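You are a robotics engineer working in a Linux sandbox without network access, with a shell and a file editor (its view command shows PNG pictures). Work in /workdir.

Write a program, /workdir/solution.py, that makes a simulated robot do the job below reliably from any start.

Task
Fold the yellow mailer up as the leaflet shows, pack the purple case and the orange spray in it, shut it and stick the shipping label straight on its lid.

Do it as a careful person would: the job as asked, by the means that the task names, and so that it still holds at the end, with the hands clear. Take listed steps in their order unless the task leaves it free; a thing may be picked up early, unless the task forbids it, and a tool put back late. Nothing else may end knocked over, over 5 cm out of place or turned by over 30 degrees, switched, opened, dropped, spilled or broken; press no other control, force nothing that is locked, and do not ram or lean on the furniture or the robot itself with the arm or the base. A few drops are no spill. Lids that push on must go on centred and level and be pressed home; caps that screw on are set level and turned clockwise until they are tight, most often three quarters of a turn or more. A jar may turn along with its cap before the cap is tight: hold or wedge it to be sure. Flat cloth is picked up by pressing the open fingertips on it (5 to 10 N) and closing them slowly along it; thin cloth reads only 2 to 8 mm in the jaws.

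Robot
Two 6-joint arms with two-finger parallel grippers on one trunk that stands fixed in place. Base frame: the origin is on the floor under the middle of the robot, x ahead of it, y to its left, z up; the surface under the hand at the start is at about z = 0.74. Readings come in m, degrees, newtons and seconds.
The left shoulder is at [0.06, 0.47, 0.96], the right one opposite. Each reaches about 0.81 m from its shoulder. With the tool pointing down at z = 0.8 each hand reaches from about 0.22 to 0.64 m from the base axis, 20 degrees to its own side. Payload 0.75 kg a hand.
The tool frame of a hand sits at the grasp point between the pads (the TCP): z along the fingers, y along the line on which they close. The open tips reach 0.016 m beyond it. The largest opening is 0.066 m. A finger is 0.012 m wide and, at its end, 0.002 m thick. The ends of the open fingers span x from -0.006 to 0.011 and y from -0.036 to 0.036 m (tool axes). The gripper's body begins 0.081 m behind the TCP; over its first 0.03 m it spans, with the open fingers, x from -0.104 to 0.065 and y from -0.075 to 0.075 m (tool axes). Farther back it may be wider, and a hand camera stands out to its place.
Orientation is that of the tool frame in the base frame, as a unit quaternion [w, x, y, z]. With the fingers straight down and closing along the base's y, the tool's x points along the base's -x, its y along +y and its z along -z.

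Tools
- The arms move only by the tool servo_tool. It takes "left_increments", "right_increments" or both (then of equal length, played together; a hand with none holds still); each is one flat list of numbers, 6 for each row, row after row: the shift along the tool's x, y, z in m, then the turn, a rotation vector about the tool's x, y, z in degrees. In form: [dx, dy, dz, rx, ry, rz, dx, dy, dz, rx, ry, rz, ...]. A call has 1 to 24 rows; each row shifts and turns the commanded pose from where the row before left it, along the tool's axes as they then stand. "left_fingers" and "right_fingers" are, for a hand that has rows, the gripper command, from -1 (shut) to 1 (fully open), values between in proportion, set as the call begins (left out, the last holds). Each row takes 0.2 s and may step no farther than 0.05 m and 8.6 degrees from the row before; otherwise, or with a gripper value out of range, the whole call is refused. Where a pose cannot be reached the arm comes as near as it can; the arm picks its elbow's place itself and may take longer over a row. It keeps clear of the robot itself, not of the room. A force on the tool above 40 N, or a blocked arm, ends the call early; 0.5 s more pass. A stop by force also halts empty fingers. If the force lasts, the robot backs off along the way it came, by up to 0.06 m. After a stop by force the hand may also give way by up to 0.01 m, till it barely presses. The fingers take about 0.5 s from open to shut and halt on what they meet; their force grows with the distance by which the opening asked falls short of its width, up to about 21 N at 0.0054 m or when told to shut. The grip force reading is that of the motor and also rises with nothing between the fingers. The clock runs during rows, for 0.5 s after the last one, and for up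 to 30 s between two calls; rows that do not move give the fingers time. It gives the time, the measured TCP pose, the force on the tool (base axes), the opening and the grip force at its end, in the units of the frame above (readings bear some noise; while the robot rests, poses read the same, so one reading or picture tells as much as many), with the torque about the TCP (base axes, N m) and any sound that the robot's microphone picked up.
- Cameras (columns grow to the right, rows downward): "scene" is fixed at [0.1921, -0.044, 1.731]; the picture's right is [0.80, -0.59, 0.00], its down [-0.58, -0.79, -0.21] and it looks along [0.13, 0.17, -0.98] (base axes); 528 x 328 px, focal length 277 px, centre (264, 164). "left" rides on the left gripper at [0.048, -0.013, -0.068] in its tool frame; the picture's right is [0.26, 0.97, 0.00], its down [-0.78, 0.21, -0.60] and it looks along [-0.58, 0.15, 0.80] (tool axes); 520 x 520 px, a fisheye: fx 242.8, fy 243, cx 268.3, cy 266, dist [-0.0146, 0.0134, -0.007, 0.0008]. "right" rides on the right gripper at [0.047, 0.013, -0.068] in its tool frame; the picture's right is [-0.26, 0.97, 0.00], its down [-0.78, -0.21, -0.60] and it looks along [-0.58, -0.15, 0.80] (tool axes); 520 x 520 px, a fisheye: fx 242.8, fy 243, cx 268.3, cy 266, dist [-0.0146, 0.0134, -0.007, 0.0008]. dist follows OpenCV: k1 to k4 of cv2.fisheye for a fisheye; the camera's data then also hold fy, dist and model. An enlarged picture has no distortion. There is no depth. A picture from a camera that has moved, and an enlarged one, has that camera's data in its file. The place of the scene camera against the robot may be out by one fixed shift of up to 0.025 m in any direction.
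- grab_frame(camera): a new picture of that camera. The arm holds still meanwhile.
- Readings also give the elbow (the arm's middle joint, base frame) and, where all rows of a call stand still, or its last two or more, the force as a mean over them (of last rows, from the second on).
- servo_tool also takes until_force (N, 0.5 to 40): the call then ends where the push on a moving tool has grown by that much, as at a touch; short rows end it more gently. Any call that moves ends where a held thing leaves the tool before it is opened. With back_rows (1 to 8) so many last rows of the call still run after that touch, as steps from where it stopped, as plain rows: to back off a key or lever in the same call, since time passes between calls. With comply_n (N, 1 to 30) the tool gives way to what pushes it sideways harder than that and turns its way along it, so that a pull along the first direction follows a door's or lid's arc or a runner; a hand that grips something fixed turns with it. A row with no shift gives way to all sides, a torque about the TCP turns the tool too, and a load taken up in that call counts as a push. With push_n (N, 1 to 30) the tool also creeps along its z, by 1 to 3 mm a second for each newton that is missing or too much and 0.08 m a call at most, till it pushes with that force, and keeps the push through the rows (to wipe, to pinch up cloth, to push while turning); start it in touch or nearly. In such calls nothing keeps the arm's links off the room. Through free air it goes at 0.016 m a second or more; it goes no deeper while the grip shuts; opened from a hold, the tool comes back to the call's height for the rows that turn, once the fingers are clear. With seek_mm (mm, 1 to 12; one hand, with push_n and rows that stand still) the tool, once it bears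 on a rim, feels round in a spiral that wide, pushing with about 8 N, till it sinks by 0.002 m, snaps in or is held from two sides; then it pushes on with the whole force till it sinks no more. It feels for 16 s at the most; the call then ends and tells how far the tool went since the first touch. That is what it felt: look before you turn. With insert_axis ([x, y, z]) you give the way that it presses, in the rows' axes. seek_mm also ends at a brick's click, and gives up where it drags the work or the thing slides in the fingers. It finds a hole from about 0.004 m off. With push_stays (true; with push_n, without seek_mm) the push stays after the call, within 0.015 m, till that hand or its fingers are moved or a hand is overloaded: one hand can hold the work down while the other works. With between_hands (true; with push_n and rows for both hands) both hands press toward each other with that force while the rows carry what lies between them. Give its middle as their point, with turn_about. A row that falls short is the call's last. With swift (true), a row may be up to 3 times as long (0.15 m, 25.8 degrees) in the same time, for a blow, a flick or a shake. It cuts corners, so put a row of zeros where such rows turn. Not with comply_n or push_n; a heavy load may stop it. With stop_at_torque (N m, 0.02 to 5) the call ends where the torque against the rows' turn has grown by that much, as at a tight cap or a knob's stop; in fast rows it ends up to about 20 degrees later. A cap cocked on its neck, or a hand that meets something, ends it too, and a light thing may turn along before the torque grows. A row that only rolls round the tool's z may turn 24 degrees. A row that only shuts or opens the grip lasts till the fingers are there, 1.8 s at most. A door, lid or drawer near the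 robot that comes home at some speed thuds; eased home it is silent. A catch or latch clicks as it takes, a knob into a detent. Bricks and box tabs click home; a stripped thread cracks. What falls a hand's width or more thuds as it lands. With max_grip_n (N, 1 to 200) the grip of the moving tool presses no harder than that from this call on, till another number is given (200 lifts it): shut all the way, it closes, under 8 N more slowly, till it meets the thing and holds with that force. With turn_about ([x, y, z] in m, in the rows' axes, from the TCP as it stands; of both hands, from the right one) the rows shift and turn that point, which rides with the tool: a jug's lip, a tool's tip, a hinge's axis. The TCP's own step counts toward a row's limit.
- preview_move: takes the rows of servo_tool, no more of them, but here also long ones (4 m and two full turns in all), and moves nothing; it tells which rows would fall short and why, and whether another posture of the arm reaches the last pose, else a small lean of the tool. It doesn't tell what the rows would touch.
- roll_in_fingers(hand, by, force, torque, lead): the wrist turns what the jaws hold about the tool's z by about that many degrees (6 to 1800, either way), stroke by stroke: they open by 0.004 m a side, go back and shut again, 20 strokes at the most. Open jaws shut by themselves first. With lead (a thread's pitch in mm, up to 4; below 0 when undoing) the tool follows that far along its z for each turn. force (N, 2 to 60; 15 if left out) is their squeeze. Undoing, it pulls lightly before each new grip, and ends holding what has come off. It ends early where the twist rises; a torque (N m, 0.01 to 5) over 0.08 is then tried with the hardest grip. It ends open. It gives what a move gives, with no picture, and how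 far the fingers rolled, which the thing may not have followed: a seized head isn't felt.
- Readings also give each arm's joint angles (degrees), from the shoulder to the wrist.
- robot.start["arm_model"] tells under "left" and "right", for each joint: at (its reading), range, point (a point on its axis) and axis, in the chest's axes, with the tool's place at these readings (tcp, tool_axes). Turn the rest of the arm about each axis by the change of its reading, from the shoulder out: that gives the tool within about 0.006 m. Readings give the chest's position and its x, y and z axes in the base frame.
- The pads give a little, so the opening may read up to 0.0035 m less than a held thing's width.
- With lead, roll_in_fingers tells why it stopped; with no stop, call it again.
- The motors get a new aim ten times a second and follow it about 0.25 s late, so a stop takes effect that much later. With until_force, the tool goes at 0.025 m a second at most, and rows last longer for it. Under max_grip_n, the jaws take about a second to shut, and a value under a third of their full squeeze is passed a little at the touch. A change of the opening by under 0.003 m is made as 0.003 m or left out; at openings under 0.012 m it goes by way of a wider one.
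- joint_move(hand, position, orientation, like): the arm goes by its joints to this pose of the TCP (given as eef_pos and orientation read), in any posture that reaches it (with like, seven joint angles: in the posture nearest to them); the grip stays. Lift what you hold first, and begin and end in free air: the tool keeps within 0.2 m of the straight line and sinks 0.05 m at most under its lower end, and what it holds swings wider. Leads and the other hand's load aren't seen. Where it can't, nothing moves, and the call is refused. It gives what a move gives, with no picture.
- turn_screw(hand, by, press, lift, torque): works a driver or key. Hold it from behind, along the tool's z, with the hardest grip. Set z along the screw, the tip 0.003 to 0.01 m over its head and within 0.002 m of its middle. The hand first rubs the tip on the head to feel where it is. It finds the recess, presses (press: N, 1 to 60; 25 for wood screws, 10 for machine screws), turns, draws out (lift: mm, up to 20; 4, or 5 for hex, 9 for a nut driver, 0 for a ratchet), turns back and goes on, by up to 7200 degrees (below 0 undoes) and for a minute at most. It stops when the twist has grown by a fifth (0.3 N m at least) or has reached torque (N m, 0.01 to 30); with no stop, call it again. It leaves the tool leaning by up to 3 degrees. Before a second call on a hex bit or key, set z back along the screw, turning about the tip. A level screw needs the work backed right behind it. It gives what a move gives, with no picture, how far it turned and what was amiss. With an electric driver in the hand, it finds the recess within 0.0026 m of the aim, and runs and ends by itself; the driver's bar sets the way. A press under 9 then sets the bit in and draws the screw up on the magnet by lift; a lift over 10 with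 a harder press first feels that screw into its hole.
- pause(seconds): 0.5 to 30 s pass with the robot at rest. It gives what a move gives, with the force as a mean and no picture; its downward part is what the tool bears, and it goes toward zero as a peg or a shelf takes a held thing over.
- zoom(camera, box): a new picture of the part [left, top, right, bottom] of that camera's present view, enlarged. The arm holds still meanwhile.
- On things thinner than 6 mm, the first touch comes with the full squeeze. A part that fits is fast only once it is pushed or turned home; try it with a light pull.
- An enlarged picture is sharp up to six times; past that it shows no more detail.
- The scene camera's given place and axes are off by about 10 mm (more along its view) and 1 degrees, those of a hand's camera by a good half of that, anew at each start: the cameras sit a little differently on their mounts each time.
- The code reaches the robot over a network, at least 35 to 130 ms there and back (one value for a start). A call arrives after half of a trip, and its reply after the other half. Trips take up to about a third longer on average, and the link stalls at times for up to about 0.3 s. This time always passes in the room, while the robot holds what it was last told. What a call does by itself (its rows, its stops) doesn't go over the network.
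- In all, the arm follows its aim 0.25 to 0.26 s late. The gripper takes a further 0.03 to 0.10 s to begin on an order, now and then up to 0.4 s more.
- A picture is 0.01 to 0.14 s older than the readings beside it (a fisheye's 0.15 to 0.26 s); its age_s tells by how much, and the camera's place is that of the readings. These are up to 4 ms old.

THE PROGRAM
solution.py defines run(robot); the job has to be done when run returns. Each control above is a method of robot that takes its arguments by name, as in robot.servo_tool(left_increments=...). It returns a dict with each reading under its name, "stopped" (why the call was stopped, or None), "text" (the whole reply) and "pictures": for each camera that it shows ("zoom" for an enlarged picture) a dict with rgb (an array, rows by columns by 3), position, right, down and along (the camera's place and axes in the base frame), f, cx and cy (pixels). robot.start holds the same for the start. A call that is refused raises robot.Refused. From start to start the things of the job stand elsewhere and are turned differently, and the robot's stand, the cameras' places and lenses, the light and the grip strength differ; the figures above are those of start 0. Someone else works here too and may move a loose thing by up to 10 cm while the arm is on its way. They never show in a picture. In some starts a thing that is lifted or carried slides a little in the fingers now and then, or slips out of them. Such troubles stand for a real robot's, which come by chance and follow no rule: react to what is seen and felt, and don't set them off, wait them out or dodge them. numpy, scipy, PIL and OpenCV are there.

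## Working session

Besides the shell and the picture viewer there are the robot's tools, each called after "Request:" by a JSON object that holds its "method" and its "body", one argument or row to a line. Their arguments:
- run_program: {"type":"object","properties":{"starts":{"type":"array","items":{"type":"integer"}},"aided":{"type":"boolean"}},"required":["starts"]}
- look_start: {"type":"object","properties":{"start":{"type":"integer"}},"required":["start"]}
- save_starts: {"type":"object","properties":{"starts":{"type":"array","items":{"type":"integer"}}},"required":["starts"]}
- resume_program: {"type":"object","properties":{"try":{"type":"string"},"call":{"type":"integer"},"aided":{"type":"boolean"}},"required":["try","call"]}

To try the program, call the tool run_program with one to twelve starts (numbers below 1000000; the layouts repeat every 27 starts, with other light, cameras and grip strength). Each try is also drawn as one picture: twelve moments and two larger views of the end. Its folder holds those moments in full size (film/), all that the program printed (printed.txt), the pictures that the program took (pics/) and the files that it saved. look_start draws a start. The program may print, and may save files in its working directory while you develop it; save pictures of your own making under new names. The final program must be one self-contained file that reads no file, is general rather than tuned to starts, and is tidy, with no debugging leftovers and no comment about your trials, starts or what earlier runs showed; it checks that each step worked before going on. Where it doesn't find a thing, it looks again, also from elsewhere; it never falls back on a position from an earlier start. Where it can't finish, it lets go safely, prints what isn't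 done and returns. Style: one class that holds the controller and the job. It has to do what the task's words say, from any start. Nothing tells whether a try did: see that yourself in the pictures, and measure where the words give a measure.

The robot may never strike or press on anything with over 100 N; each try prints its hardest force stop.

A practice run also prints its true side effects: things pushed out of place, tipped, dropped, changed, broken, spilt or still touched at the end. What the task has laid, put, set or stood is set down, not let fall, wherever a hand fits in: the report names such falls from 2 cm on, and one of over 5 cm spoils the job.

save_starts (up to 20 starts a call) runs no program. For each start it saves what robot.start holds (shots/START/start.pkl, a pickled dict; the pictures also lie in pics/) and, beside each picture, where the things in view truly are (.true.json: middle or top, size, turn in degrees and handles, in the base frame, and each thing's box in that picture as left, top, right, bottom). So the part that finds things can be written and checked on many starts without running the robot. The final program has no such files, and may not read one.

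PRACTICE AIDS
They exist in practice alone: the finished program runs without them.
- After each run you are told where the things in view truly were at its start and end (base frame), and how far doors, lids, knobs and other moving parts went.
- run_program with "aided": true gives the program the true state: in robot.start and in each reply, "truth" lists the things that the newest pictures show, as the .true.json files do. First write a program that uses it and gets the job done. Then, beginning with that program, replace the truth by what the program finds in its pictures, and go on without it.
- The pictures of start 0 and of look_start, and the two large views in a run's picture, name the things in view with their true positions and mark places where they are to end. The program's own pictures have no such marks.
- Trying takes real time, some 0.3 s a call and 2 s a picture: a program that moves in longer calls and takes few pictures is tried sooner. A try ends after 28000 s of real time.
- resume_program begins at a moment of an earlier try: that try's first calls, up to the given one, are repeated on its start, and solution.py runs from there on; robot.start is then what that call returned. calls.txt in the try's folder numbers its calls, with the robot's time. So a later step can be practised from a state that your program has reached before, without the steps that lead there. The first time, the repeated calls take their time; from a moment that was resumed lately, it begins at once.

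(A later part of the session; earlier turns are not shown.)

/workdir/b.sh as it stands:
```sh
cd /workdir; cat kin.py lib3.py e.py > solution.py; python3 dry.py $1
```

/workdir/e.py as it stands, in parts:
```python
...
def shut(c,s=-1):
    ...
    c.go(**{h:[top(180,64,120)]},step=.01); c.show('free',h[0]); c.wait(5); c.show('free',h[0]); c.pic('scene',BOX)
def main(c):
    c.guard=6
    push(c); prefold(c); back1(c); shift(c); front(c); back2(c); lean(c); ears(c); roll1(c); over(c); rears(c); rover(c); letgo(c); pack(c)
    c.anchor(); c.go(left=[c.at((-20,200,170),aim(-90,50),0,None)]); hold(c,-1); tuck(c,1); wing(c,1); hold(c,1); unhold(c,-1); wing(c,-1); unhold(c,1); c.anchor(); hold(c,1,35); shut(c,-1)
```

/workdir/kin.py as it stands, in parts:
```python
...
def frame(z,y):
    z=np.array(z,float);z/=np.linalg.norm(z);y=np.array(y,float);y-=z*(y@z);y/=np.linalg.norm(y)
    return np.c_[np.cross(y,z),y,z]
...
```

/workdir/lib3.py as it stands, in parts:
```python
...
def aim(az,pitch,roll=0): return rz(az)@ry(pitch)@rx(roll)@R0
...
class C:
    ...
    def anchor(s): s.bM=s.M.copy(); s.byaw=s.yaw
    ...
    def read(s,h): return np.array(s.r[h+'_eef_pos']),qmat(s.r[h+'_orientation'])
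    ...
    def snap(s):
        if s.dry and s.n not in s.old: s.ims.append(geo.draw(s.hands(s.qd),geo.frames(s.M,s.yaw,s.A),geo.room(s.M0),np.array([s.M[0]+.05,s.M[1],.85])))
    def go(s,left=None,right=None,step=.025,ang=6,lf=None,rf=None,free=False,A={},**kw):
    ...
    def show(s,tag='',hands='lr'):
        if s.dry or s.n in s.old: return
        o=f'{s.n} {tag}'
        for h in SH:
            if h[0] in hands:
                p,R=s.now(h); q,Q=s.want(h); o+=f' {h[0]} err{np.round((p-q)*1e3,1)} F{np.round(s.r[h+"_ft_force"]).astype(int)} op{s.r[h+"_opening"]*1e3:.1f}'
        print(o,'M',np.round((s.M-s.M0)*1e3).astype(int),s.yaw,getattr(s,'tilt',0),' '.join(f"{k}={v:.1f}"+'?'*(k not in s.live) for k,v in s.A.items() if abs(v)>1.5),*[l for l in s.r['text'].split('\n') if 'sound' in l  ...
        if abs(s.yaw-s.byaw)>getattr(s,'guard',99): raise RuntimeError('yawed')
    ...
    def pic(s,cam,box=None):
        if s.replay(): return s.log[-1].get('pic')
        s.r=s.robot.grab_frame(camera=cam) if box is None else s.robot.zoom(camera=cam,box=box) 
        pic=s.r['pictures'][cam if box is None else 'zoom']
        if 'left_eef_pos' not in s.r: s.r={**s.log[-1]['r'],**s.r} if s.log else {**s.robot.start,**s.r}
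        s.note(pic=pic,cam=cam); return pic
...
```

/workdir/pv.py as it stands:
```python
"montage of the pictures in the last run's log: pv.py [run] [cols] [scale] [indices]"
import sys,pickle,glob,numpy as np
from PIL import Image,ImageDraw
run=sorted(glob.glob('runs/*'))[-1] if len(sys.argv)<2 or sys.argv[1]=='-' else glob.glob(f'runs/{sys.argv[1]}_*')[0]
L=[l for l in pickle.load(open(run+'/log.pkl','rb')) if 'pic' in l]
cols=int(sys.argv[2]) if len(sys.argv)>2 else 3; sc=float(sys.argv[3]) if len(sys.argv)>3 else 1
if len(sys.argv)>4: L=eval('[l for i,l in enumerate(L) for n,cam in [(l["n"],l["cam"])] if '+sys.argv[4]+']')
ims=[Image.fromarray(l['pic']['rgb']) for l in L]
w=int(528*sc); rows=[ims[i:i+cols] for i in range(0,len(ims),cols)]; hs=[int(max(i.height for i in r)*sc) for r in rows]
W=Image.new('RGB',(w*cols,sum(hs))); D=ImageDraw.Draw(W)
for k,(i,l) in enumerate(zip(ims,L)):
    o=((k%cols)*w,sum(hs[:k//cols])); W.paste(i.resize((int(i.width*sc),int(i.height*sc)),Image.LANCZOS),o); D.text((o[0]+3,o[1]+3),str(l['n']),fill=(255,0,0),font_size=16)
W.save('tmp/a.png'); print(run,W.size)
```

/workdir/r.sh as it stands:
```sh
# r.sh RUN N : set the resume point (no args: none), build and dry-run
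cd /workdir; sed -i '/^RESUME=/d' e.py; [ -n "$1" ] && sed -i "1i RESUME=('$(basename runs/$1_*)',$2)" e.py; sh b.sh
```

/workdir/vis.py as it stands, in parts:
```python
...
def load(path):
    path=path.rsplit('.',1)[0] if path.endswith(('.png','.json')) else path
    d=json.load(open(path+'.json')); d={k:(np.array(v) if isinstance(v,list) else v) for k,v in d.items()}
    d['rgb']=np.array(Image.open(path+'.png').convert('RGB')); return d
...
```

Request:
{"method": "resume_program", "body": {
  "try": "063_start0",
  "call": 246,
  "aided": true
}}

```text
start 0: the program ran to its end; ended at 661 s after 15 calls; force stops 0; side effects: none; picture: runs/064_start0/film.png
truly, at the start (base frame, m): yellow mailer middle [0.3, 0.076, 0.749], turned -90.0 degrees; purple case middle [0.306, 0.376, 0.759], turned -174.0 degrees; yellow mailer inside top [0.304, 0.076, 0.751], turned -90.0 degrees; orange spray middle [0.539, 0.348, 0.765], turned -96.0 degrees; shipping label middle [0.41, -0.236, 0.823], turned -90.0 degrees; yellow mailer right back ear middle [0.389, -0.035, 0.749], turned to 0.0 degrees (shut 90.0, open 0.0); yellow mailer right outer wall middle [0.3, -0.044, 0.749], turned to 0.0 degrees (shut 90.0, open 0.0); yellow mailer right wall top middle [0.3, -0.079, 0.749], turned to -0.0 degrees (shut 90.0, open 0.0); yellow mailer right inner wall middle [0.3, -0.113, 0.749], turned to -0.0 degrees (shut 90.0, open 0.0); yellow mailer back wall middle [0.391, 0.076, 0.749], turned to -0.0 degrees (shut 90.0, open 0.0); packing board middle [0.392, 0.076, 0.744], turned -90.0 degrees; yellow mailer right lid wing middle [0.48, -0.024, 0.749], turned to 0.0 degrees (shut 90.0, open 0.0); yellow mailer right front ear middle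 [0.211, -0.035, 0.749], turned to -0.0 degrees (shut 90.0, open 0.0); yellow mailer lid middle [0.479, 0.076, 0.749], turned to 0.0 degrees (shut 90.0, open 0.0); yellow mailer front wall middle [0.21, 0.076, 0.749], turned to 0.0 degrees (shut 90.0, open 0.0); label feeder middle [0.453, -0.236, 0.785], turned -90.0 degrees
truly, at the end (base frame, m): yellow mailer middle [0.386, 0.102, 0.749], turned -89.0 degrees; yellow mailer inside top [0.39, 0.102, 0.751], turned -89.0 degrees; orange spray middle [0.375, 0.101, 0.79], turned -179.0 degrees; shipping label middle [0.411, -0.236, 0.823], turned -90.0 degrees; yellow mailer right wall top middle [0.388, 0.017, 0.813], turned to 80.8 degrees (shut 90.0, open 0.0); yellow mailer left wall top middle [0.384, 0.188, 0.812], turned to 94.2 degrees (shut 90.0, open 0.0); yellow mailer lid middle [0.387, 0.102, 0.81], turned to 91.5 degrees (shut 90.0, open 0.0); yellow mailer front wall middle [0.327, 0.101, 0.781], turned to 89.6 degrees (shut 90.0, open 0.0); yellow mailer right lid wing middle [0.389, 0.027, 0.787], turned to 94.9 degrees (shut 90.0, open 0.0); yellow mailer tuck flap middle [0.33, 0.101, 0.78], turned to 88.1 degrees (shut 90.0, open 0.0); yellow mailer left outer wall middle [0.384, 0.191, 0.781], turned to 89.6 degrees (shut 90.0, open 0.0); yellow mailer right front ear middle [0.355, 0.017, 0.78], turned to 89.5 degrees (shut 90.0, open 0.0); yellow mailer right inner wall middle [0.388, 0.021, 0.783], turned to 98.4 degrees (shut 90.0, open 0.0); yellow mailer left inner wall middle [0.384, 0.184, 0.781], turned to 85.2 degrees (shut 90.0, open 0.0); yellow mailer left lid wing middle [0.385, 0.177, 0.787], turned to 96.3 degrees (shut 90.0, open 0.0); yellow mailer right outer wall middle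 [0.388, 0.014, 0.781], turned to 89.6 degrees (shut 90.0, open 0.0)
truly, parts that move: yellow mailer right back ear turns from 90 (shut) to 0 (open) degrees: 0 at the start, 0 to 89.5 on the way, 89.5 at the end; yellow mailer right outer wall turns from 90 (shut) to 0 (open) degrees: 0 at the start, 0 to 89.6 on the way, 89.6 at the end; yellow mailer right wall top turns from 90 (shut) to 0 (open) degrees: -0 at the start, -0 to 80.8 on the way, 80.8 at the end; yellow mailer right inner wall turns from 90 (shut) to 0 (open) degrees: -0 at the start, -0 to 98.5 on the way, 98.4 at the end; yellow mailer back wall turns from 90 (shut) to 0 (open) degrees: -0 at the start, -0 to 90.8 on the way, 90.8 at the end; yellow mailer right lid wing turns from 90 (shut) to 0 (open) degrees: 0 at the start, 0 to 95 on the way, 94.9 at the end; yellow mailer right front ear turns from 90 (shut) to 0 (open) degrees: -0 at the start, -0 to 89.5 on the way, 89.5 at the end; yellow mailer lid turns from 90 (shut) to 0 (open) degrees: 0 at the start, -21 to 91.5 on the way, 91.5 at the end
248 H l err[ 5.4 -8.6 20.7] F[-8 -1 23] op56.1 M [84 26] 0.0 0 Lw=96.1 Lbe=89.5? Rbe=89.5? Rw=95.0 lid=-21.0 B=90.0 Ro=89.6? Rt=80.8 Lo=89.6 Lt=95.0 Li=85.1 F=89.6 Rfe=89.8? tuck=52.5? Lfe=89.5 Ri=98.5?
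250 lid r err[ 0.5 -1.   6.1] F[13 10 -4] op46.2 M [83 26] 0.0 0 Lw=96.1 Lbe=89.5? Rbe=89.5? Rw=95.0 lid=12.3 B=90.6 Ro=89.6? Rt=80.8 Lo=89.6 Lt=95.0 Li=85.0 F=89.7 Rfe=89.8? tuck=67.2 Lfe=89.5 Ri=98.5?
251 lid r err[-2.6  1.6  4.5] F[ 8 10 -2] op46.5 M [83 26] 0.0 0 Lw=96.1 Lbe=89.5? Rbe=89.5? Rw=95.0 lid=45.0 B=90.4 Ro=89.6 Rt=80.8 Lo=89.6 Lt=95.0 Li=85.0 F=89.4 Rfe=89.8? tuck=103.5 Lfe=89.5 Ri=98.5
252 lid r err[-3.4  2.4  3. ] F[1 2 6] op44.6 M [84 26] 0.0 0 Lw=96.1 Lbe=89.5? Rbe=89.5? Rw=95.0 lid=59.2 B=90.6 Ro=89.6? Rt=80.8 Lo=89.6 Lt=95.0 Li=85.0 F=89.4 Rfe=89.5 tuck=106.5 Lfe=89.5 Ri=98.5
253 lid r err[0.7 0.7 1.3] F[1 1 6] op45.5 M [84 26] 0.0 0 Lw=97.0 Lbe=89.5? Rbe=89.5? Rw=95.0 lid=69.4 B=90.7 Ro=89.6? Rt=80.8 Lo=89.6 Lt=95.0 Li=85.0 F=89.4 Rfe=89.5 tuck=110.2 Lfe=89.5 Ri=98.5
255 lid r err[ 5.1 -2.8  0.4] F[ -8 -11   5] op44.9 M [86 26] 1.0 0 Lw=97.0? Lbe=89.5? Rbe=89.5 Rw=94.9 lid=71.7 B=90.7 Ro=89.6 Rt=80.8 Lo=89.6? Lt=95.0? Li=85.0? F=89.7 Rfe=89.5 tuck=102.3 Lfe=89.5? Ri=98.5
256 lid r err[ 5.4 -1.5  1.2] F[10 12 -3] op64.0 M [86 26] 1.0 0 Lw=96.4 Lbe=89.5? Rbe=89.5 Rw=94.9 lid=71.9 B=90.6 Ro=89.6 Rt=80.8 Lo=89.6? Lt=95.0? Li=85.0? F=89.7 Rfe=89.5 tuck=102.2 Lfe=89.5? Ri=98.5
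257 lid r err[ 3.8 -2.1  1.2] F[3 1 6] op64.0 M [86 26] 1.0 0 Lw=96.4? Lbe=89.5? Rbe=89.5 Rw=94.9 lid=91.5 B=90.8 Ro=89.6 Rt=80.8 Lo=89.6? Lt=95.0? Li=85.0? F=89.6 Rfe=89.5 tuck=88.1 Lfe=89.5? Ri=98.5
258 held r err[ 3.8 -2.   0.8] F[1 0 7] op64.0 M [86 26] 1.0 0 Lw=96.4? Lbe=89.5? Rbe=89.5 Rw=94.9 lid=91.5 B=90.8 Ro=89.6 Rt=80.8 Lo=89.6? Lt=95.0? Li=85.0? F=89.6 Rfe=89.5 tuck=88.1 Lfe=89.5? Ri=98.4
259 free r err[ 1.8 -3.9 -4.9] F[-1  0 -7] op63.7 M [86 26] 1.0 0 Lw=96.4? Lbe=89.5? Rbe=89.5? Rw=94.9 lid=91.5 B=90.8 Ro=89.6 Rt=80.8 Lo=89.6 Lt=94.2 Li=85.0? F=89.6 Rfe=89.5 tuck=88.1 Lfe=89.5 Ri=98.4
260 free r err[ 2.5 -2.9 -1.5] F[ 1  3 -5] op63.7 M [86 26] 1.0 0 Lw=96.4? Lbe=89.5? Rbe=89.5? Rw=94.9 lid=91.5 B=90.8 Ro=89.6? Rt=80.8 Lo=89.6 Lt=94.2 Li=85.2 F=89.6 Rfe=89.5 tuck=88.1 Lfe=89.5 Ri=98.4
```

```bash
cd /workdir; python3 pv.py - 1 1.3 "n>255"
```

```text
runs/064_start0 (686, 426)
```

View /workdir/tmp/a.png

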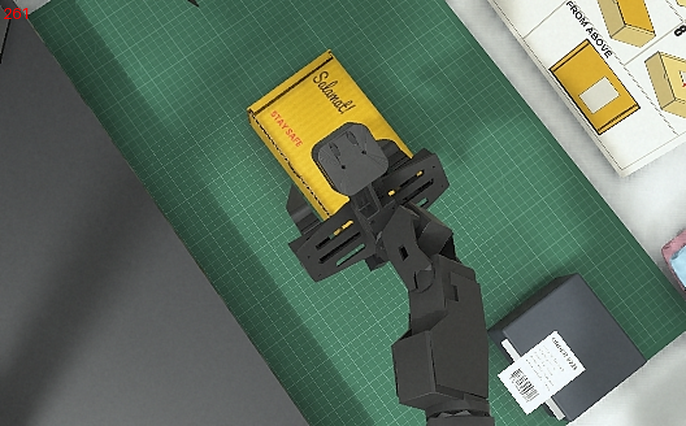

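```bash
cd /workdir && python3 - <<'P'
s=open('e.py').read()
s=s.replace("shut(c,-1)","shut(c,-1); label(c)")
s=s.replace("def main(c):",'''def label(c):
    c.anchor(); L=np.array(c.things['shipping label']['centre']); print(c.things['shipping label'],c.things['label feeder'])
    c.go(right=[(L+[-.06,-.0,.1],aim(60,70),None)],free=True); c.pic('right'); c.pic('scene',[235,125,315,205])
    c.go(right=[(L+[-.07,-.09,.03],aim(55,25),None)],free=True); c.pic('right'); c.snap()
def main(c):''')
open('e.py','w').write(s)
P
sh r.sh 064 261 | grep -v touch
```

```text
{'name': 'shipping label', 'centre': [0.411, -0.236, 0.823], 'size': [0.05, 0.08, 0.0], 'yaw': -90.0, 'tilt': 0, 'foot_top_z': [0.822, 0.824]} {'name': 'label feeder', 'centre': [0.454, -0.236, 0.785], 'size': [0.12, 0.118, 0.075], 'yaw': -90.0, 'tilt': 0, 'foot_top_z': [0.748, 0.823]}
262 J {'r': [33, -4, 121, 14, 48, -33]} | 
265 J {'r': [-6, 12, 158, -65, -59, 12]} | 
```

Request:
{"method": "resume_program", "body": {
  "try": "064_start0",
  "call": 261,
  "aided": false
}}

```text
start 0: the program crashed; ended at 661 s after 0 calls; force stops 0; side effects: none; picture: runs/065_start0/film.png
truly, at the start (base frame, m): yellow mailer middle [0.3, 0.076, 0.749], turned -90.0 degrees; purple case middle [0.306, 0.376, 0.759], turned -174.0 degrees; yellow mailer inside top [0.304, 0.076, 0.751], turned -90.0 degrees; orange spray middle [0.539, 0.348, 0.765], turned -96.0 degrees; shipping label middle [0.41, -0.236, 0.823], turned -90.0 degrees; yellow mailer right back ear middle [0.389, -0.035, 0.749], turned to 0.0 degrees (shut 90.0, open 0.0); yellow mailer right outer wall middle [0.3, -0.044, 0.749], turned to 0.0 degrees (shut 90.0, open 0.0); yellow mailer right wall top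 middle [0.3, -0.079, 0.749], turned to -0.0 degrees (shut 90.0, open 0.0); yellow mailer right inner wall middle [0.3, -0.113, 0.749], turned to -0.0 degrees (shut 90.0, open 0.0); yellow mailer back wall middle [0.391, 0.076, 0.749], turned to -0.0 degrees (shut 90.0, open 0.0); packing board middle [0.392, 0.076, 0.744], turned -90.0 degrees; yellow mailer right lid wing middle [0.48, -0.024, 0.749], turned to 0.0 degrees (shut 90.0, open 0.0); yellow mailer right front ear middle [0.211, -0.035, 0.749], turned to -0.0 degrees (shut 90.0, open 0.0); yellow mailer lid middle [0.479, 0.076, 0.749], turned to 0.0 degrees (shut 90.0, open 0.0); yellow mailer front wall middle [0.21, 0.076, 0.749], turned to 0.0 degrees (shut 90.0, open 0.0); label feeder middle [0.453, -0.236, 0.785], turned -90.0 degrees
truly, at the end (base frame, m): yellow mailer middle [0.386, 0.102, 0.749], turned -89.0 degrees; yellow mailer inside top [0.39, 0.102, 0.751], turned -89.0 degrees; orange spray middle [0.375, 0.101, 0.79], turned -179.0 degrees; shipping label middle [0.411, -0.236, 0.823], turned -90.0 degrees; yellow mailer right wall top middle [0.388, 0.017, 0.813], turned to 80.8 degrees (shut 90.0, open 0.0); yellow mailer left wall top middle [0.384, 0.188, 0.812], turned to 94.2 degrees (shut 90.0, open 0.0); yellow mailer lid middle [0.387, 0.102, 0.81], turned to 91.5 degrees (shut 90.0, open 0.0); yellow mailer front wall middle [0.327, 0.101, 0.781], turned to 89.6 degrees (shut 90.0, open 0.0); yellow mailer right lid wing middle [0.389, 0.027, 0.787], turned to 94.9 degrees (shut 90.0, open 0.0); yellow mailer tuck flap middle [0.33, 0.101, 0.78], turned to 88.1 degrees (shut 90.0, open 0.0); yellow mailer left outer wall middle [0.384, 0.191, 0.781], turned to 89.6 degrees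 (shut 90.0, open 0.0); yellow mailer right front ear middle [0.355, 0.017, 0.78], turned to 89.5 degrees (shut 90.0, open 0.0); yellow mailer right inner wall middle [0.388, 0.021, 0.783], turned to 98.4 degrees (shut 90.0, open 0.0); yellow mailer left inner wall middle [0.384, 0.184, 0.781], turned to 85.2 degrees (shut 90.0, open 0.0); yellow mailer left lid wing middle [0.385, 0.177, 0.787], turned to 96.3 degrees (shut 90.0, open 0.0); yellow mailer right outer wall middle [0.388, 0.014, 0.781], turned to 89.6 degrees (shut 90.0, open 0.0)
truly, parts that move: yellow mailer right back ear turns from 90 (shut) to 0 (open) degrees: 0 at the start, 0 to 89.5 on the way, 89.5 at the end; yellow mailer right outer wall turns from 90 (shut) to 0 (open) degrees: 0 at the start, 0 to 89.6 on the way, 89.6 at the end; yellow mailer right wall top turns from 90 (shut) to 0 (open) degrees: -0 at the start, -0 to 80.8 on the way, 80.8 at the end; yellow mailer right inner wall turns from 90 (shut) to 0 (open) degrees: -0 at the start, -0 to 98.5 on the way, 98.4 at the end; yellow mailer back wall turns from 90 (shut) to 0 (open) degrees: -0 at the start, -0 to 90.8 on the way, 90.8 at the end; yellow mailer right lid wing turns from 90 (shut) to 0 (open) degrees: 0 at the start, 0 to 95 on the way, 94.9 at the end; yellow mailer right front ear turns from 90 (shut) to 0 (open) degrees: -0 at the start, -0 to 89.5 on the way, 89.5 at the end; yellow mailer lid turns from 90 (shut) to 0 (open) degrees: 0 at the start, -21 to 91.5 on the way, 91.5 at the end
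Traceback (most recent call last):
  File "solution.py", line 219, in run
    c=C(robot,resume=globals().get('RESUME'))
  File "solution.py", line 60, in __init__
    s.M0=np.array([.3,.076] if resume else [t for t in s.r['truth'] if t['name']=='yellow mailer'][0]['centre'][:2]); s.M=s.M0.copy(); s.yaw=0; s.A={}; s.ims=[]; s.seen={}; s.bM=s.M.copy(); s.byaw=0; s.things={t['name']:t for t in s.r['truth']}
                                                                                                                                                                                                                                       ~~~^^^^^^^^^
KeyError: 'truth'
```

Request:
{"method": "resume_program", "body": {
  "try": "064_start0",
  "call": 261,
  "aided": true
}}

```text
start 0: the program ran to its end; ended at 668 s after 4 calls; force stops 0; side effects: none; picture: runs/066_start0/film.png
truly, at the start (base frame, m): yellow mailer middle [0.3, 0.076, 0.749], turned -90.0 degrees; purple case middle [0.306, 0.376, 0.759], turned -174.0 degrees; yellow mailer inside top [0.304, 0.076, 0.751], turned -90.0 degrees; orange spray middle [0.539, 0.348, 0.765], turned -96.0 degrees; shipping label middle [0.41, -0.236, 0.823], turned -90.0 degrees; yellow mailer right back ear middle [0.389, -0.035, 0.749], turned to 0.0 degrees (shut 90.0, open 0.0); yellow mailer right outer wall middle [0.3, -0.044, 0.749], turned to 0.0 degrees (shut 90.0, open 0.0); yellow mailer right wall top middle [0.3, -0.079, 0.749], turned to -0.0 degrees (shut 90.0, open 0.0); yellow mailer right inner wall middle [0.3, -0.113, 0.749], turned to -0.0 degrees (shut 90.0, open 0.0); yellow mailer back wall middle [0.391, 0.076, 0.749], turned to -0.0 degrees (shut 90.0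, open 0.0); packing board middle [0.392, 0.076, 0.744], turned -90.0 degrees; yellow mailer right lid wing middle [0.48, -0.024, 0.749], turned to 0.0 degrees (shut 90.0, open 0.0); yellow mailer right front ear middle [0.211, -0.035, 0.749], turned to -0.0 degrees (shut 90.0, open 0.0); yellow mailer lid middle [0.479, 0.076, 0.749], turned to 0.0 degrees (shut 90.0, open 0.0); yellow mailer front wall middle [0.21, 0.076, 0.749], turned to 0.0 degrees (shut 90.0, open 0.0); label feeder middle [0.453, -0.236, 0.785], turned -90.0 degrees
truly, at the end (base frame, m): yellow mailer middle [0.386, 0.102, 0.749], turned -89.0 degrees; shipping label middle [0.411, -0.236, 0.823], turned -90.0 degrees; label feeder middle [0.454, -0.236, 0.785], turned -90.0 degrees; yellow mailer left wall top middle [0.384, 0.188, 0.812], turned to 94.2 degrees (shut 90.0, open 0.0); yellow mailer left outer wall middle [0.384, 0.191, 0.781], turned to 89.6 degrees (shut 90.0, open 0.0); yellow mailer left inner wall middle [0.384, 0.184, 0.781], turned to 85.2 degrees (shut 90.0, open 0.0); yellow mailer left lid wing middle [0.385, 0.177, 0.787], turned to 96.3 degrees (shut 90.0, open 0.0); yellow mailer lid middle [0.387, 0.102, 0.81], turned to 91.5 degrees (shut 90.0, open 0.0); yellow mailer tuck flap middle [0.33, 0.101, 0.78], turned to 88.1 degrees (shut 90.0, open 0.0); yellow mailer front wall middle [0.327, 0.101, 0.781], turned to 89.6 degrees (shut 90.0, open 0.0); yellow mailer back wall middle [0.444, 0.104, 0.781], turned to 90.8 degrees (shut 90.0, open 0.0); packing board middle [0.393, 0.077, 0.744], turned -90.0 degrees; yellow mailer right wall top middle [0.388, 0.017, 0.813], turned to 80.8 degrees (shut 90.0, open 0.0); yellow mailer right lid wing middle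 [0.389, 0.027, 0.787], turned to 94.9 degrees (shut 90.0, open 0.0); yellow mailer right inner wall middle [0.388, 0.021, 0.783], turned to 98.4 degrees (shut 90.0, open 0.0); folded blue t-shirt middle [0.73, -0.314, 0.771], turned -89.0 degrees
truly, parts that move: yellow mailer right back ear turns from 90 (shut) to 0 (open) degrees: 0 at the start, 0 to 0 on the way, 0 at the end; yellow mailer right outer wall turns from 90 (shut) to 0 (open) degrees: 0 at the start, 0 to 89.6 on the way, 89.6 at the end; yellow mailer right wall top turns from 90 (shut) to 0 (open) degrees: -0 at the start, -0 to 80.8 on the way, 80.8 at the end; yellow mailer right inner wall turns from 90 (shut) to 0 (open) degrees: -0 at the start, -0 to 98.4 on the way, 98.4 at the end; yellow mailer back wall turns from 90 (shut) to 0 (open) degrees: -0 at the start, -0 to 90.8 on the way, 90.8 at the end; yellow mailer right lid wing turns from 90 (shut) to 0 (open) degrees: 0 at the start, 0 to 94.9 on the way, 94.9 at the end; yellow mailer right front ear turns from 90 (shut) to 0 (open) degrees: -0 at the start, -0 to 89.5 on the way, 89.5 at the end; yellow mailer lid turns from 90 (shut) to 0 (open) degrees: 0 at the start, 0 to 91.5 on the way, 91.5 at the end
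{'name': 'shipping label', 'centre': [0.411, -0.236, 0.823], 'size': [0.05, 0.08, 0.0], 'yaw': -90.0, 'tilt': 0, 'foot_top_z': [0.822, 0.824]} {'name': 'label feeder', 'centre': [0.454, -0.236, 0.785], 'size': [0.12, 0.118, 0.075], 'yaw': -90.0, 'tilt': 0, 'foot_top_z': [0.748, 0.823]}
265 right hand out of reach, approached as far as the arm can: row 10 (row 10: the arm can't take that pose from this posture; short by 0.003 m and 1.0 degrees)
ERR clipped
```

```bash
cd /workdir && python3 pv.py - 3 1 "n>261"
```

```text
runs/066_start0 (1584, 520)
```

View /workdir/tmp/a.png

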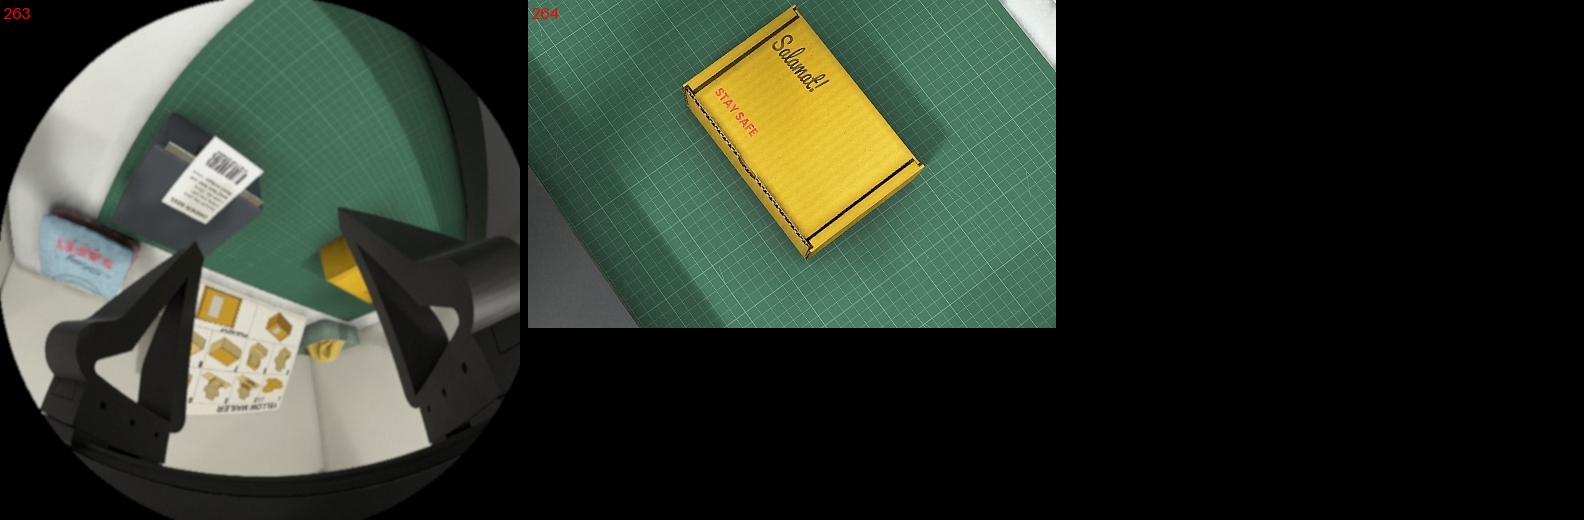

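```bash
cd /workdir && python3 - <<'P'
s=open('e.py').read()
i=s.index("def label(c):"); j=s.index("def main(c):")
s=s[:i]+'''def label(c):
    c.anchor(); L=np.array(c.things['shipping label']['centre']); stay=[(None,None)]
    R=lambda p:frame(aim(65,p)[:,2],[0,0,1])
    def G(x,y,z,p,d=0,*k): return (L+np.array([x-30,y-8,z])*1e-3-R(p)@[.0035,0,d*1e-3],R(p),*k)
    def tell():
        t=c.things['shipping label']
        if not c.dry: print('   ',t['centre'],t['size'],t['yaw'],t['tilt'],t['foot_top_z'])
    c.go(left=[(L+[-.06,.11,.06],aim(-70,45),(-60,40,100))],right=[G(0,0,70,25,30,(-60,40,150)),G(0,0,0,12,45),G(0,0,0,12)],rf=30,free=True); c.show('at'); c.pic('right'); c.snap()
    c.go(right=stay,rf=0); c.show('grip','r'); c.pic('left'); tell()
    c.go(right=[G(3,0,12,12)],step=.004); c.show('peel','r'); c.pic('left'); tell()
    c.go(right=[G(10,0,35,12)],step=.004); c.show('peel','r'); c.pic('left'); tell()
    c.go(right=[G(20,0,70,12)],step=.006); c.show('peel','r'); c.pic('left'); c.pic('right'); tell()
'''+s[j:]
open('e.py','w').write(s)
P
sh r.sh 064 261 | grep -v touch
```

```text
262 J {'l': [-61, 39, 76, -16, 21, 18], 'r': [7, 36, 141, -57, -75, 95]} | 
265 J {'r': [7, 36, 141, -57, -75, 95]} | r.f/label=-0
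267 J {'r': [7, 33, 141, -58, -73, 97]} | 
269 J {'r': [7, 28, 141, -60, -71, 102]} | 
271 J {'r': [7, 20, 140, -63, -67, 110]} | 
```

View /workdir/tmp/a.png

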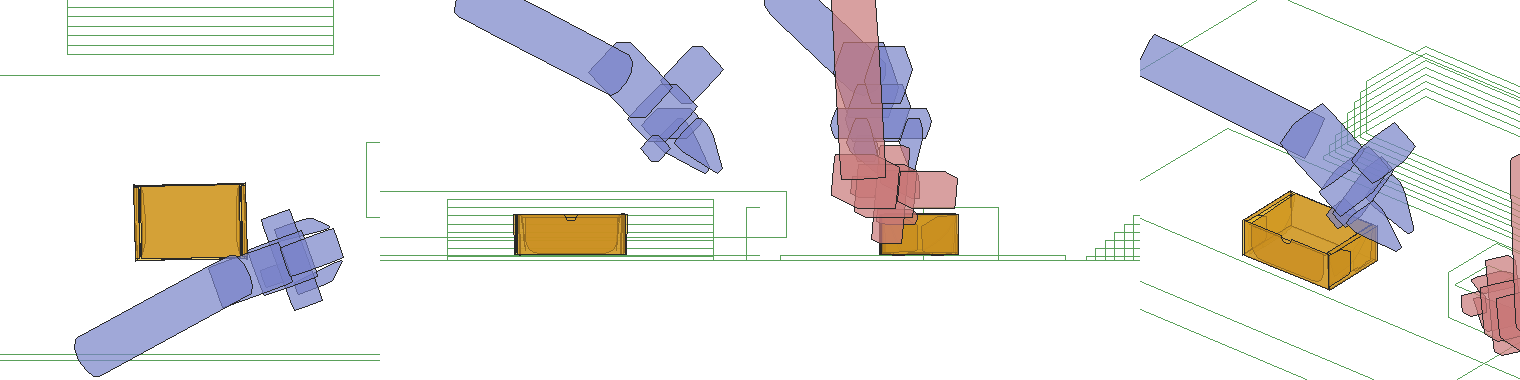

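Request:
{"method": "resume_program", "body": {
  "try": "064_start0",
  "call": 261,
  "aided": true
}}

```text
start 0: the program ran to its end; ended at 665 s after 1 calls; force stops 0; side effects: none; picture: runs/067_start0/film.png
truly, at the start (base frame, m): yellow mailer middle [0.3, 0.076, 0.749], turned -90.0 degrees; purple case middle [0.306, 0.376, 0.759], turned -174.0 degrees; yellow mailer inside top [0.304, 0.076, 0.751], turned -90.0 degrees; orange spray middle [0.539, 0.348, 0.765], turned -96.0 degrees; shipping label middle [0.41, -0.236, 0.823], turned -90.0 degrees; yellow mailer right back ear middle [0.389, -0.035, 0.749], turned to 0.0 degrees (shut 90.0, open 0.0); yellow mailer right outer wall middle [0.3, -0.044, 0.749], turned to 0.0 degrees (shut 90.0, open 0.0); yellow mailer right wall top middle [0.3, -0.079, 0.749], turned to -0.0 degrees (shut 90.0, open 0.0); yellow mailer right inner wall middle [0.3, -0.113, 0.749], turned to -0.0 degrees (shut 90.0, open 0.0); yellow mailer back wall middle [0.391, 0.076, 0.749], turned to -0.0 degrees (shut 90.0, open 0.0); packing board middle [0.392, 0.076, 0.744], turned -90.0 degrees; yellow mailer right lid wing middle [0.48, -0.024, 0.749], turned to 0.0 degrees (shut 90.0, open 0.0); yellow mailer right front ear middle [0.211, -0.035, 0.749], turned to -0.0 degrees (shut 90.0, open 0.0); yellow mailer lid middle [0.479, 0.076, 0.749], turned to 0.0 degrees (shut 90.0, open 0.0); yellow mailer front wall middle [0.21, 0.076, 0.749], turned to 0.0 degrees (shut 90.0, open 0.0); label feeder middle [0.453, -0.236, 0.785], turned -90.0 degrees
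truly, at the end (base frame, m): shipping label middle [0.411, -0.236, 0.823], turned -90.0 degrees; yellow mailer lid middle [0.387, 0.102, 0.81], turned to 91.5 degrees (shut 90.0, open 0.0); yellow mailer right wall top middle [0.388, 0.017, 0.813], turned to 80.8 degrees (shut 90.0, open 0.0); yellow mailer back wall middle [0.444, 0.104, 0.781], turned to 90.8 degrees (shut 90.0, open 0.0); yellow mailer right lid wing middle [0.389, 0.027, 0.787], turned to 94.9 degrees (shut 90.0, open 0.0); yellow mailer right inner wall middle [0.388, 0.021, 0.783], turned to 98.4 degrees (shut 90.0, open 0.0); yellow mailer right outer wall middle [0.388, 0.014, 0.781], turned to 89.6 degrees (shut 90.0, open 0.0); packing board middle [0.393, 0.077, 0.744], turned -90.0 degrees; yellow mailer tuck flap middle [0.33, 0.101, 0.78], turned to 88.1 degrees (shut 90.0, open 0.0); yellow mailer left wall top middle [0.384, 0.188, 0.812], turned to 94.2 degrees (shut 90.0, open 0.0); yellow mailer front wall middle [0.327, 0.101, 0.781], turned to 89.6 degrees (shut 90.0, open 0.0); yellow mailer left lid wing middle [0.385, 0.177, 0.787], turned to 96.3 degrees (shut 90.0, open 0.0); yellow mailer left inner wall middle [0.384, 0.184, 0.781], turned to 85.2 degrees (shut 90.0, open 0.0); yellow mailer left outer wall middle [0.384, 0.191, 0.781], turned to 89.6 degrees (shut 90.0, open 0.0); label feeder middle [0.454, -0.236, 0.785], turned -90.0 degrees; folded blue t-shirt middle [0.73, -0.314, 0.771], turned -89.0 degrees
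truly, parts that move: yellow mailer right back ear turns from 90 (shut) to 0 (open) degrees: 0 at the start, 0 to 0 on the way, 0 at the end; yellow mailer right outer wall turns from 90 (shut) to 0 (open) degrees: 0 at the start, 0 to 89.6 on the way, 89.6 at the end; yellow mailer right wall top turns from 90 (shut) to 0 (open) degrees: -0 at the start, -0 to 80.8 on the way, 80.8 at the end; yellow mailer right inner wall turns from 90 (shut) to 0 (open) degrees: -0 at the start, -0 to 98.4 on the way, 98.4 at the end; yellow mailer back wall turns from 90 (shut) to 0 (open) degrees: -0 at the start, -0 to 90.8 on the way, 90.8 at the end; yellow mailer right lid wing turns from 90 (shut) to 0 (open) degrees: 0 at the start, 0 to 94.9 on the way, 94.9 at the end; yellow mailer right front ear turns from 90 (shut) to 0 (open) degrees: -0 at the start, -0 to 89.5 on the way, 89.5 at the end; yellow mailer lid turns from 90 (shut) to 0 (open) degrees: 0 at the start, 0 to 91.5 on the way, 91.5 at the end
262 right hand out of reach, approached as far as the arm can: row 16 (row 16: the arm can't take that pose from this posture; short by 0.011 m and 3.0 degrees)
ERR clipped
```

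```bash
cd /workdir && python3 pv.py - 3 .9 "n>261"
```

```text
Traceback (most recent call last):
AttributeError: '_idat' object has no attribute 'fileno'

During handling of the above exception, another exception occurred:

Traceback (most recent call last):
  File "/workdir/pv.py", line 13, in <module>
    W.save('tmp/a.png'); print(run,W.size)
    ~~~~~~^^^^^^^^^^^^^
ValueError: cannot write empty image
```

View /workdir/tmp/a.png

```bash
cd /workdir && python3 - <<'P'
import pickle
L=pickle.load(open('runs/067_start0/log.pkl','rb'))
for l in L[-2:]: print(l['r']['right_joint angles'],l['r']['left_joint angles'])
s=open('e.py').read()
s=s.replace("G(0,0,70,25,30,(-60,40,150))","G(0,0,70,25,30,(100,60,-80))")
open('e.py','w').write(s)
P
sh r.sh 064 261 | grep -v touch
```

```text
[54.1, 28.2, 0.0, 81.8, 41.6, 40.2, -60.0] [3.6, 2.7, 0.0, 128.4, 59.4, 58.9, -120.6]
[33.4, 18.5, 0.0, 108.3, 9.4, 1.0, 1.1] [40.6, 26.0, 0.0, 94.6, 32.2, 34.4, -55.9]
262 J {'l': [-61, 39, 76, -16, 21, 18], 'r': [7, 36, 141, 123, 78, -85]} | 
265 J {'r': [7, 36, 141, 123, 78, -85]} | r.f/label=-0
267 J {'r': [7, 33, 141, 122, 77, -83]} | 
269 J {'r': [7, 28, 141, 120, 74, -78]} | 
271 J {'r': [7, 20, 140, 117, 70, -70]} | 
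```

Request:
{"method": "resume_program", "body": {
  "try": "064_start0",
  "call": 261,
  "aided": true
}}

```text
start 0: the program ran to its end; ended at 676 s after 12 calls; force stops 0; side effects: order sticker is still touched; picture: runs/068_start0/film.png
truly, at the start (base frame, m): yellow mailer middle [0.3, 0.076, 0.749], turned -90.0 degrees; purple case middle [0.306, 0.376, 0.759], turned -174.0 degrees; yellow mailer inside top [0.304, 0.076, 0.751], turned -90.0 degrees; orange spray middle [0.539, 0.348, 0.765], turned -96.0 degrees; shipping label middle [0.41, -0.236, 0.823], turned -90.0 degrees; yellow mailer right back ear middle [0.389, -0.035, 0.749], turned to 0.0 degrees (shut 90.0, open 0.0); yellow mailer right outer wall middle [0.3, -0.044, 0.749], turned to 0.0 degrees (shut 90.0, open 0.0); yellow mailer right wall top middle [0.3, -0.079, 0.749], turned to -0.0 degrees (shut 90.0, open 0.0); yellow mailer right inner wall middle [0.3, -0.113, 0.749], turned to -0.0 degrees (shut 90.0, open 0.0); yellow mailer back wall middle [0.391, 0.076, 0.749], turned to -0.0 degrees (shut 90.0, open 0.0); packing board middle [0.392, 0.076, 0.744], turned -90.0 degrees; yellow mailer right lid wing middle [0.48, -0.024, 0.749], turned to 0.0 degrees (shut 90.0, open 0.0); yellow mailer right front ear middle [0.211, -0.035, 0.749], turned to -0.0 degrees (shut 90.0, open 0.0); yellow mailer lid middle [0.479, 0.076, 0.749], turned to 0.0 degrees (shut 90.0, open 0.0); yellow mailer front wall middle [0.21, 0.076, 0.749], turned to 0.0 degrees (shut 90.0, open 0.0); label feeder middle [0.453, -0.236, 0.785], turned -90.0 degrees
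truly, at the end (base frame, m): shipping label middle [0.431, -0.239, 0.885], turned -90.0 degrees; label feeder middle [0.454, -0.235, 0.785], turned -90.0 degrees; yellow mailer right wall top middle [0.388, 0.017, 0.813], turned to 80.8 degrees (shut 90.0, open 0.0); yellow mailer right outer wall middle [0.388, 0.014, 0.781], turned to 89.6 degrees (shut 90.0, open 0.0); yellow mailer lid middle [0.387, 0.102, 0.81], turned to 91.5 degrees (shut 90.0, open 0.0); yellow mailer front wall middle [0.327, 0.101, 0.781], turned to 89.6 degrees (shut 90.0, open 0.0); yellow mailer tuck flap middle [0.33, 0.101, 0.78], turned to 88.1 degrees (shut 90.0, open 0.0); packing board middle [0.393, 0.077, 0.744], turned -90.0 degrees; yellow mailer back wall middle [0.445, 0.104, 0.781], turned to 90.8 degrees (shut 90.0, open 0.0); yellow mailer left wall top middle [0.384, 0.188, 0.812], turned to 94.2 degrees (shut 90.0, open 0.0); yellow mailer left inner wall middle [0.384, 0.184, 0.781], turned to 85.2 degrees (shut 90.0, open 0.0); yellow mailer left outer wall middle [0.384, 0.191, 0.781], turned to 89.6 degrees (shut 90.0, open 0.0); folded blue t-shirt middle [0.73, -0.314, 0.771], turned -89.0 degrees; folded pink t-shirt middle [0.74, -0.31, 0.75], turned -91.0 degrees
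truly, parts that move: yellow mailer right back ear turns from 90 (shut) to 0 (open) degrees: 0 at the start, 0 to 0 on the way, 0 at the end; yellow mailer right outer wall turns from 90 (shut) to 0 (open) degrees: 0 at the start, 0 to 89.6 on the way, 89.6 at the end; yellow mailer right wall top turns from 90 (shut) to 0 (open) degrees: -0 at the start, -0 to 80.8 on the way, 80.8 at the end; yellow mailer right inner wall turns from 90 (shut) to 0 (open) degrees: -0 at the start, -0 to 98.4 on the way, 98.4 at the end; yellow mailer back wall turns from 90 (shut) to 0 (open) degrees: -0 at the start, -0 to 90.8 on the way, 90.8 at the end; yellow mailer right lid wing turns from 90 (shut) to 0 (open) degrees: 0 at the start, 0 to 94.9 on the way, 94.9 at the end; yellow mailer right front ear turns from 90 (shut) to 0 (open) degrees: -0 at the start, -0 to 89.5 on the way, 89.5 at the end; yellow mailer lid turns from 90 (shut) to 0 (open) degrees: 0 at the start, 0 to 91.5 on the way, 91.5 at the end
263 at l err[-2.2 -0.4  3. ] F[-7 13  2] op56.1 r err[-2.5  1.3 -4.3] F[-6 -2  8] op29.7 M [86 26] 1.0 0 Lw=96.3 Lbe=89.5? Rbe=89.5? Rw=94.9 lid=91.5 B=90.8 Ro=89.6 Rt=80.8 Lo=89.6? Lt=94.2 Li=85.2? F=89.6 Rfe=89.5 tuck=88.1 Lfe=89.5? Ri=98.4
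265 grip r err[-2.1  1.8 -3.4] F[-8 -4  5] op2.0 M [86 26] 1.0 0 Lw=96.3 Lbe=89.5? Rbe=89.5? Rw=94.9? lid=91.5 B=90.8 Ro=89.6 Rt=80.8 Lo=89.6 Lt=94.2 Li=85.2 F=89.6 Rfe=89.5? tuck=88.1 Lfe=89.5? Ri=98.4
    [0.411, -0.235, 0.823] [0.05, 0.08, 0.0] -90.0 0 [0.82, 0.827]
267 peel r err[-0.7  1.8 -0.2] F[  6   1 -12] op0.3 M [86 26] 1.0 0 Lw=96.3? Lbe=89.5? Rbe=89.5? Rw=94.9? lid=91.5 B=90.8 Ro=89.6 Rt=80.8 Lo=89.6 Lt=94.2 Li=85.2 F=89.6 Rfe=89.5? tuck=88.1 Lfe=89.5? Ri=98.4?
    [0.415, -0.236, 0.831] [0.05, 0.08, 0.0] -90.0 12 [0.823, 0.84]
269 peel r err[-1.8  0.5 -1.2] F[-2  1 -9] op0.3 M [86 26] 1.0 0 Lw=96.3? Lbe=89.5? Rbe=89.5? Rw=94.9? lid=91.5 B=90.8 Ro=89.6 Rt=80.8 Lo=89.6 Lt=94.2 Li=85.2 F=89.6 Rfe=89.5? tuck=88.1 Lfe=89.5? Ri=98.4?
    [0.421, -0.238, 0.85] [0.05, 0.08, 0.0] -90.0 16 [0.838, 0.862]
271 peel r err[-2.   0.4 -1.7] F[-4  1 -9] op0.3 M [86 26] 1.0 0 Lw=96.3? Lbe=89.5? Rbe=89.5? Rw=94.9? lid=91.5 B=90.8 Ro=89.6 Rt=80.8 Lo=89.6 Lt=94.2 Li=85.2 F=89.6 Rfe=89.5? tuck=88.1 Lfe=89.5? Ri=98.4?
    [0.431, -0.239, 0.885] [0.05, 0.08, 0.0] -90.0 16 [0.873, 0.896]
```

```bash
cd /workdir && python3 pv.py - 3 .9 "n>261"
```

```text
runs/068_start0 (1425, 936)
```

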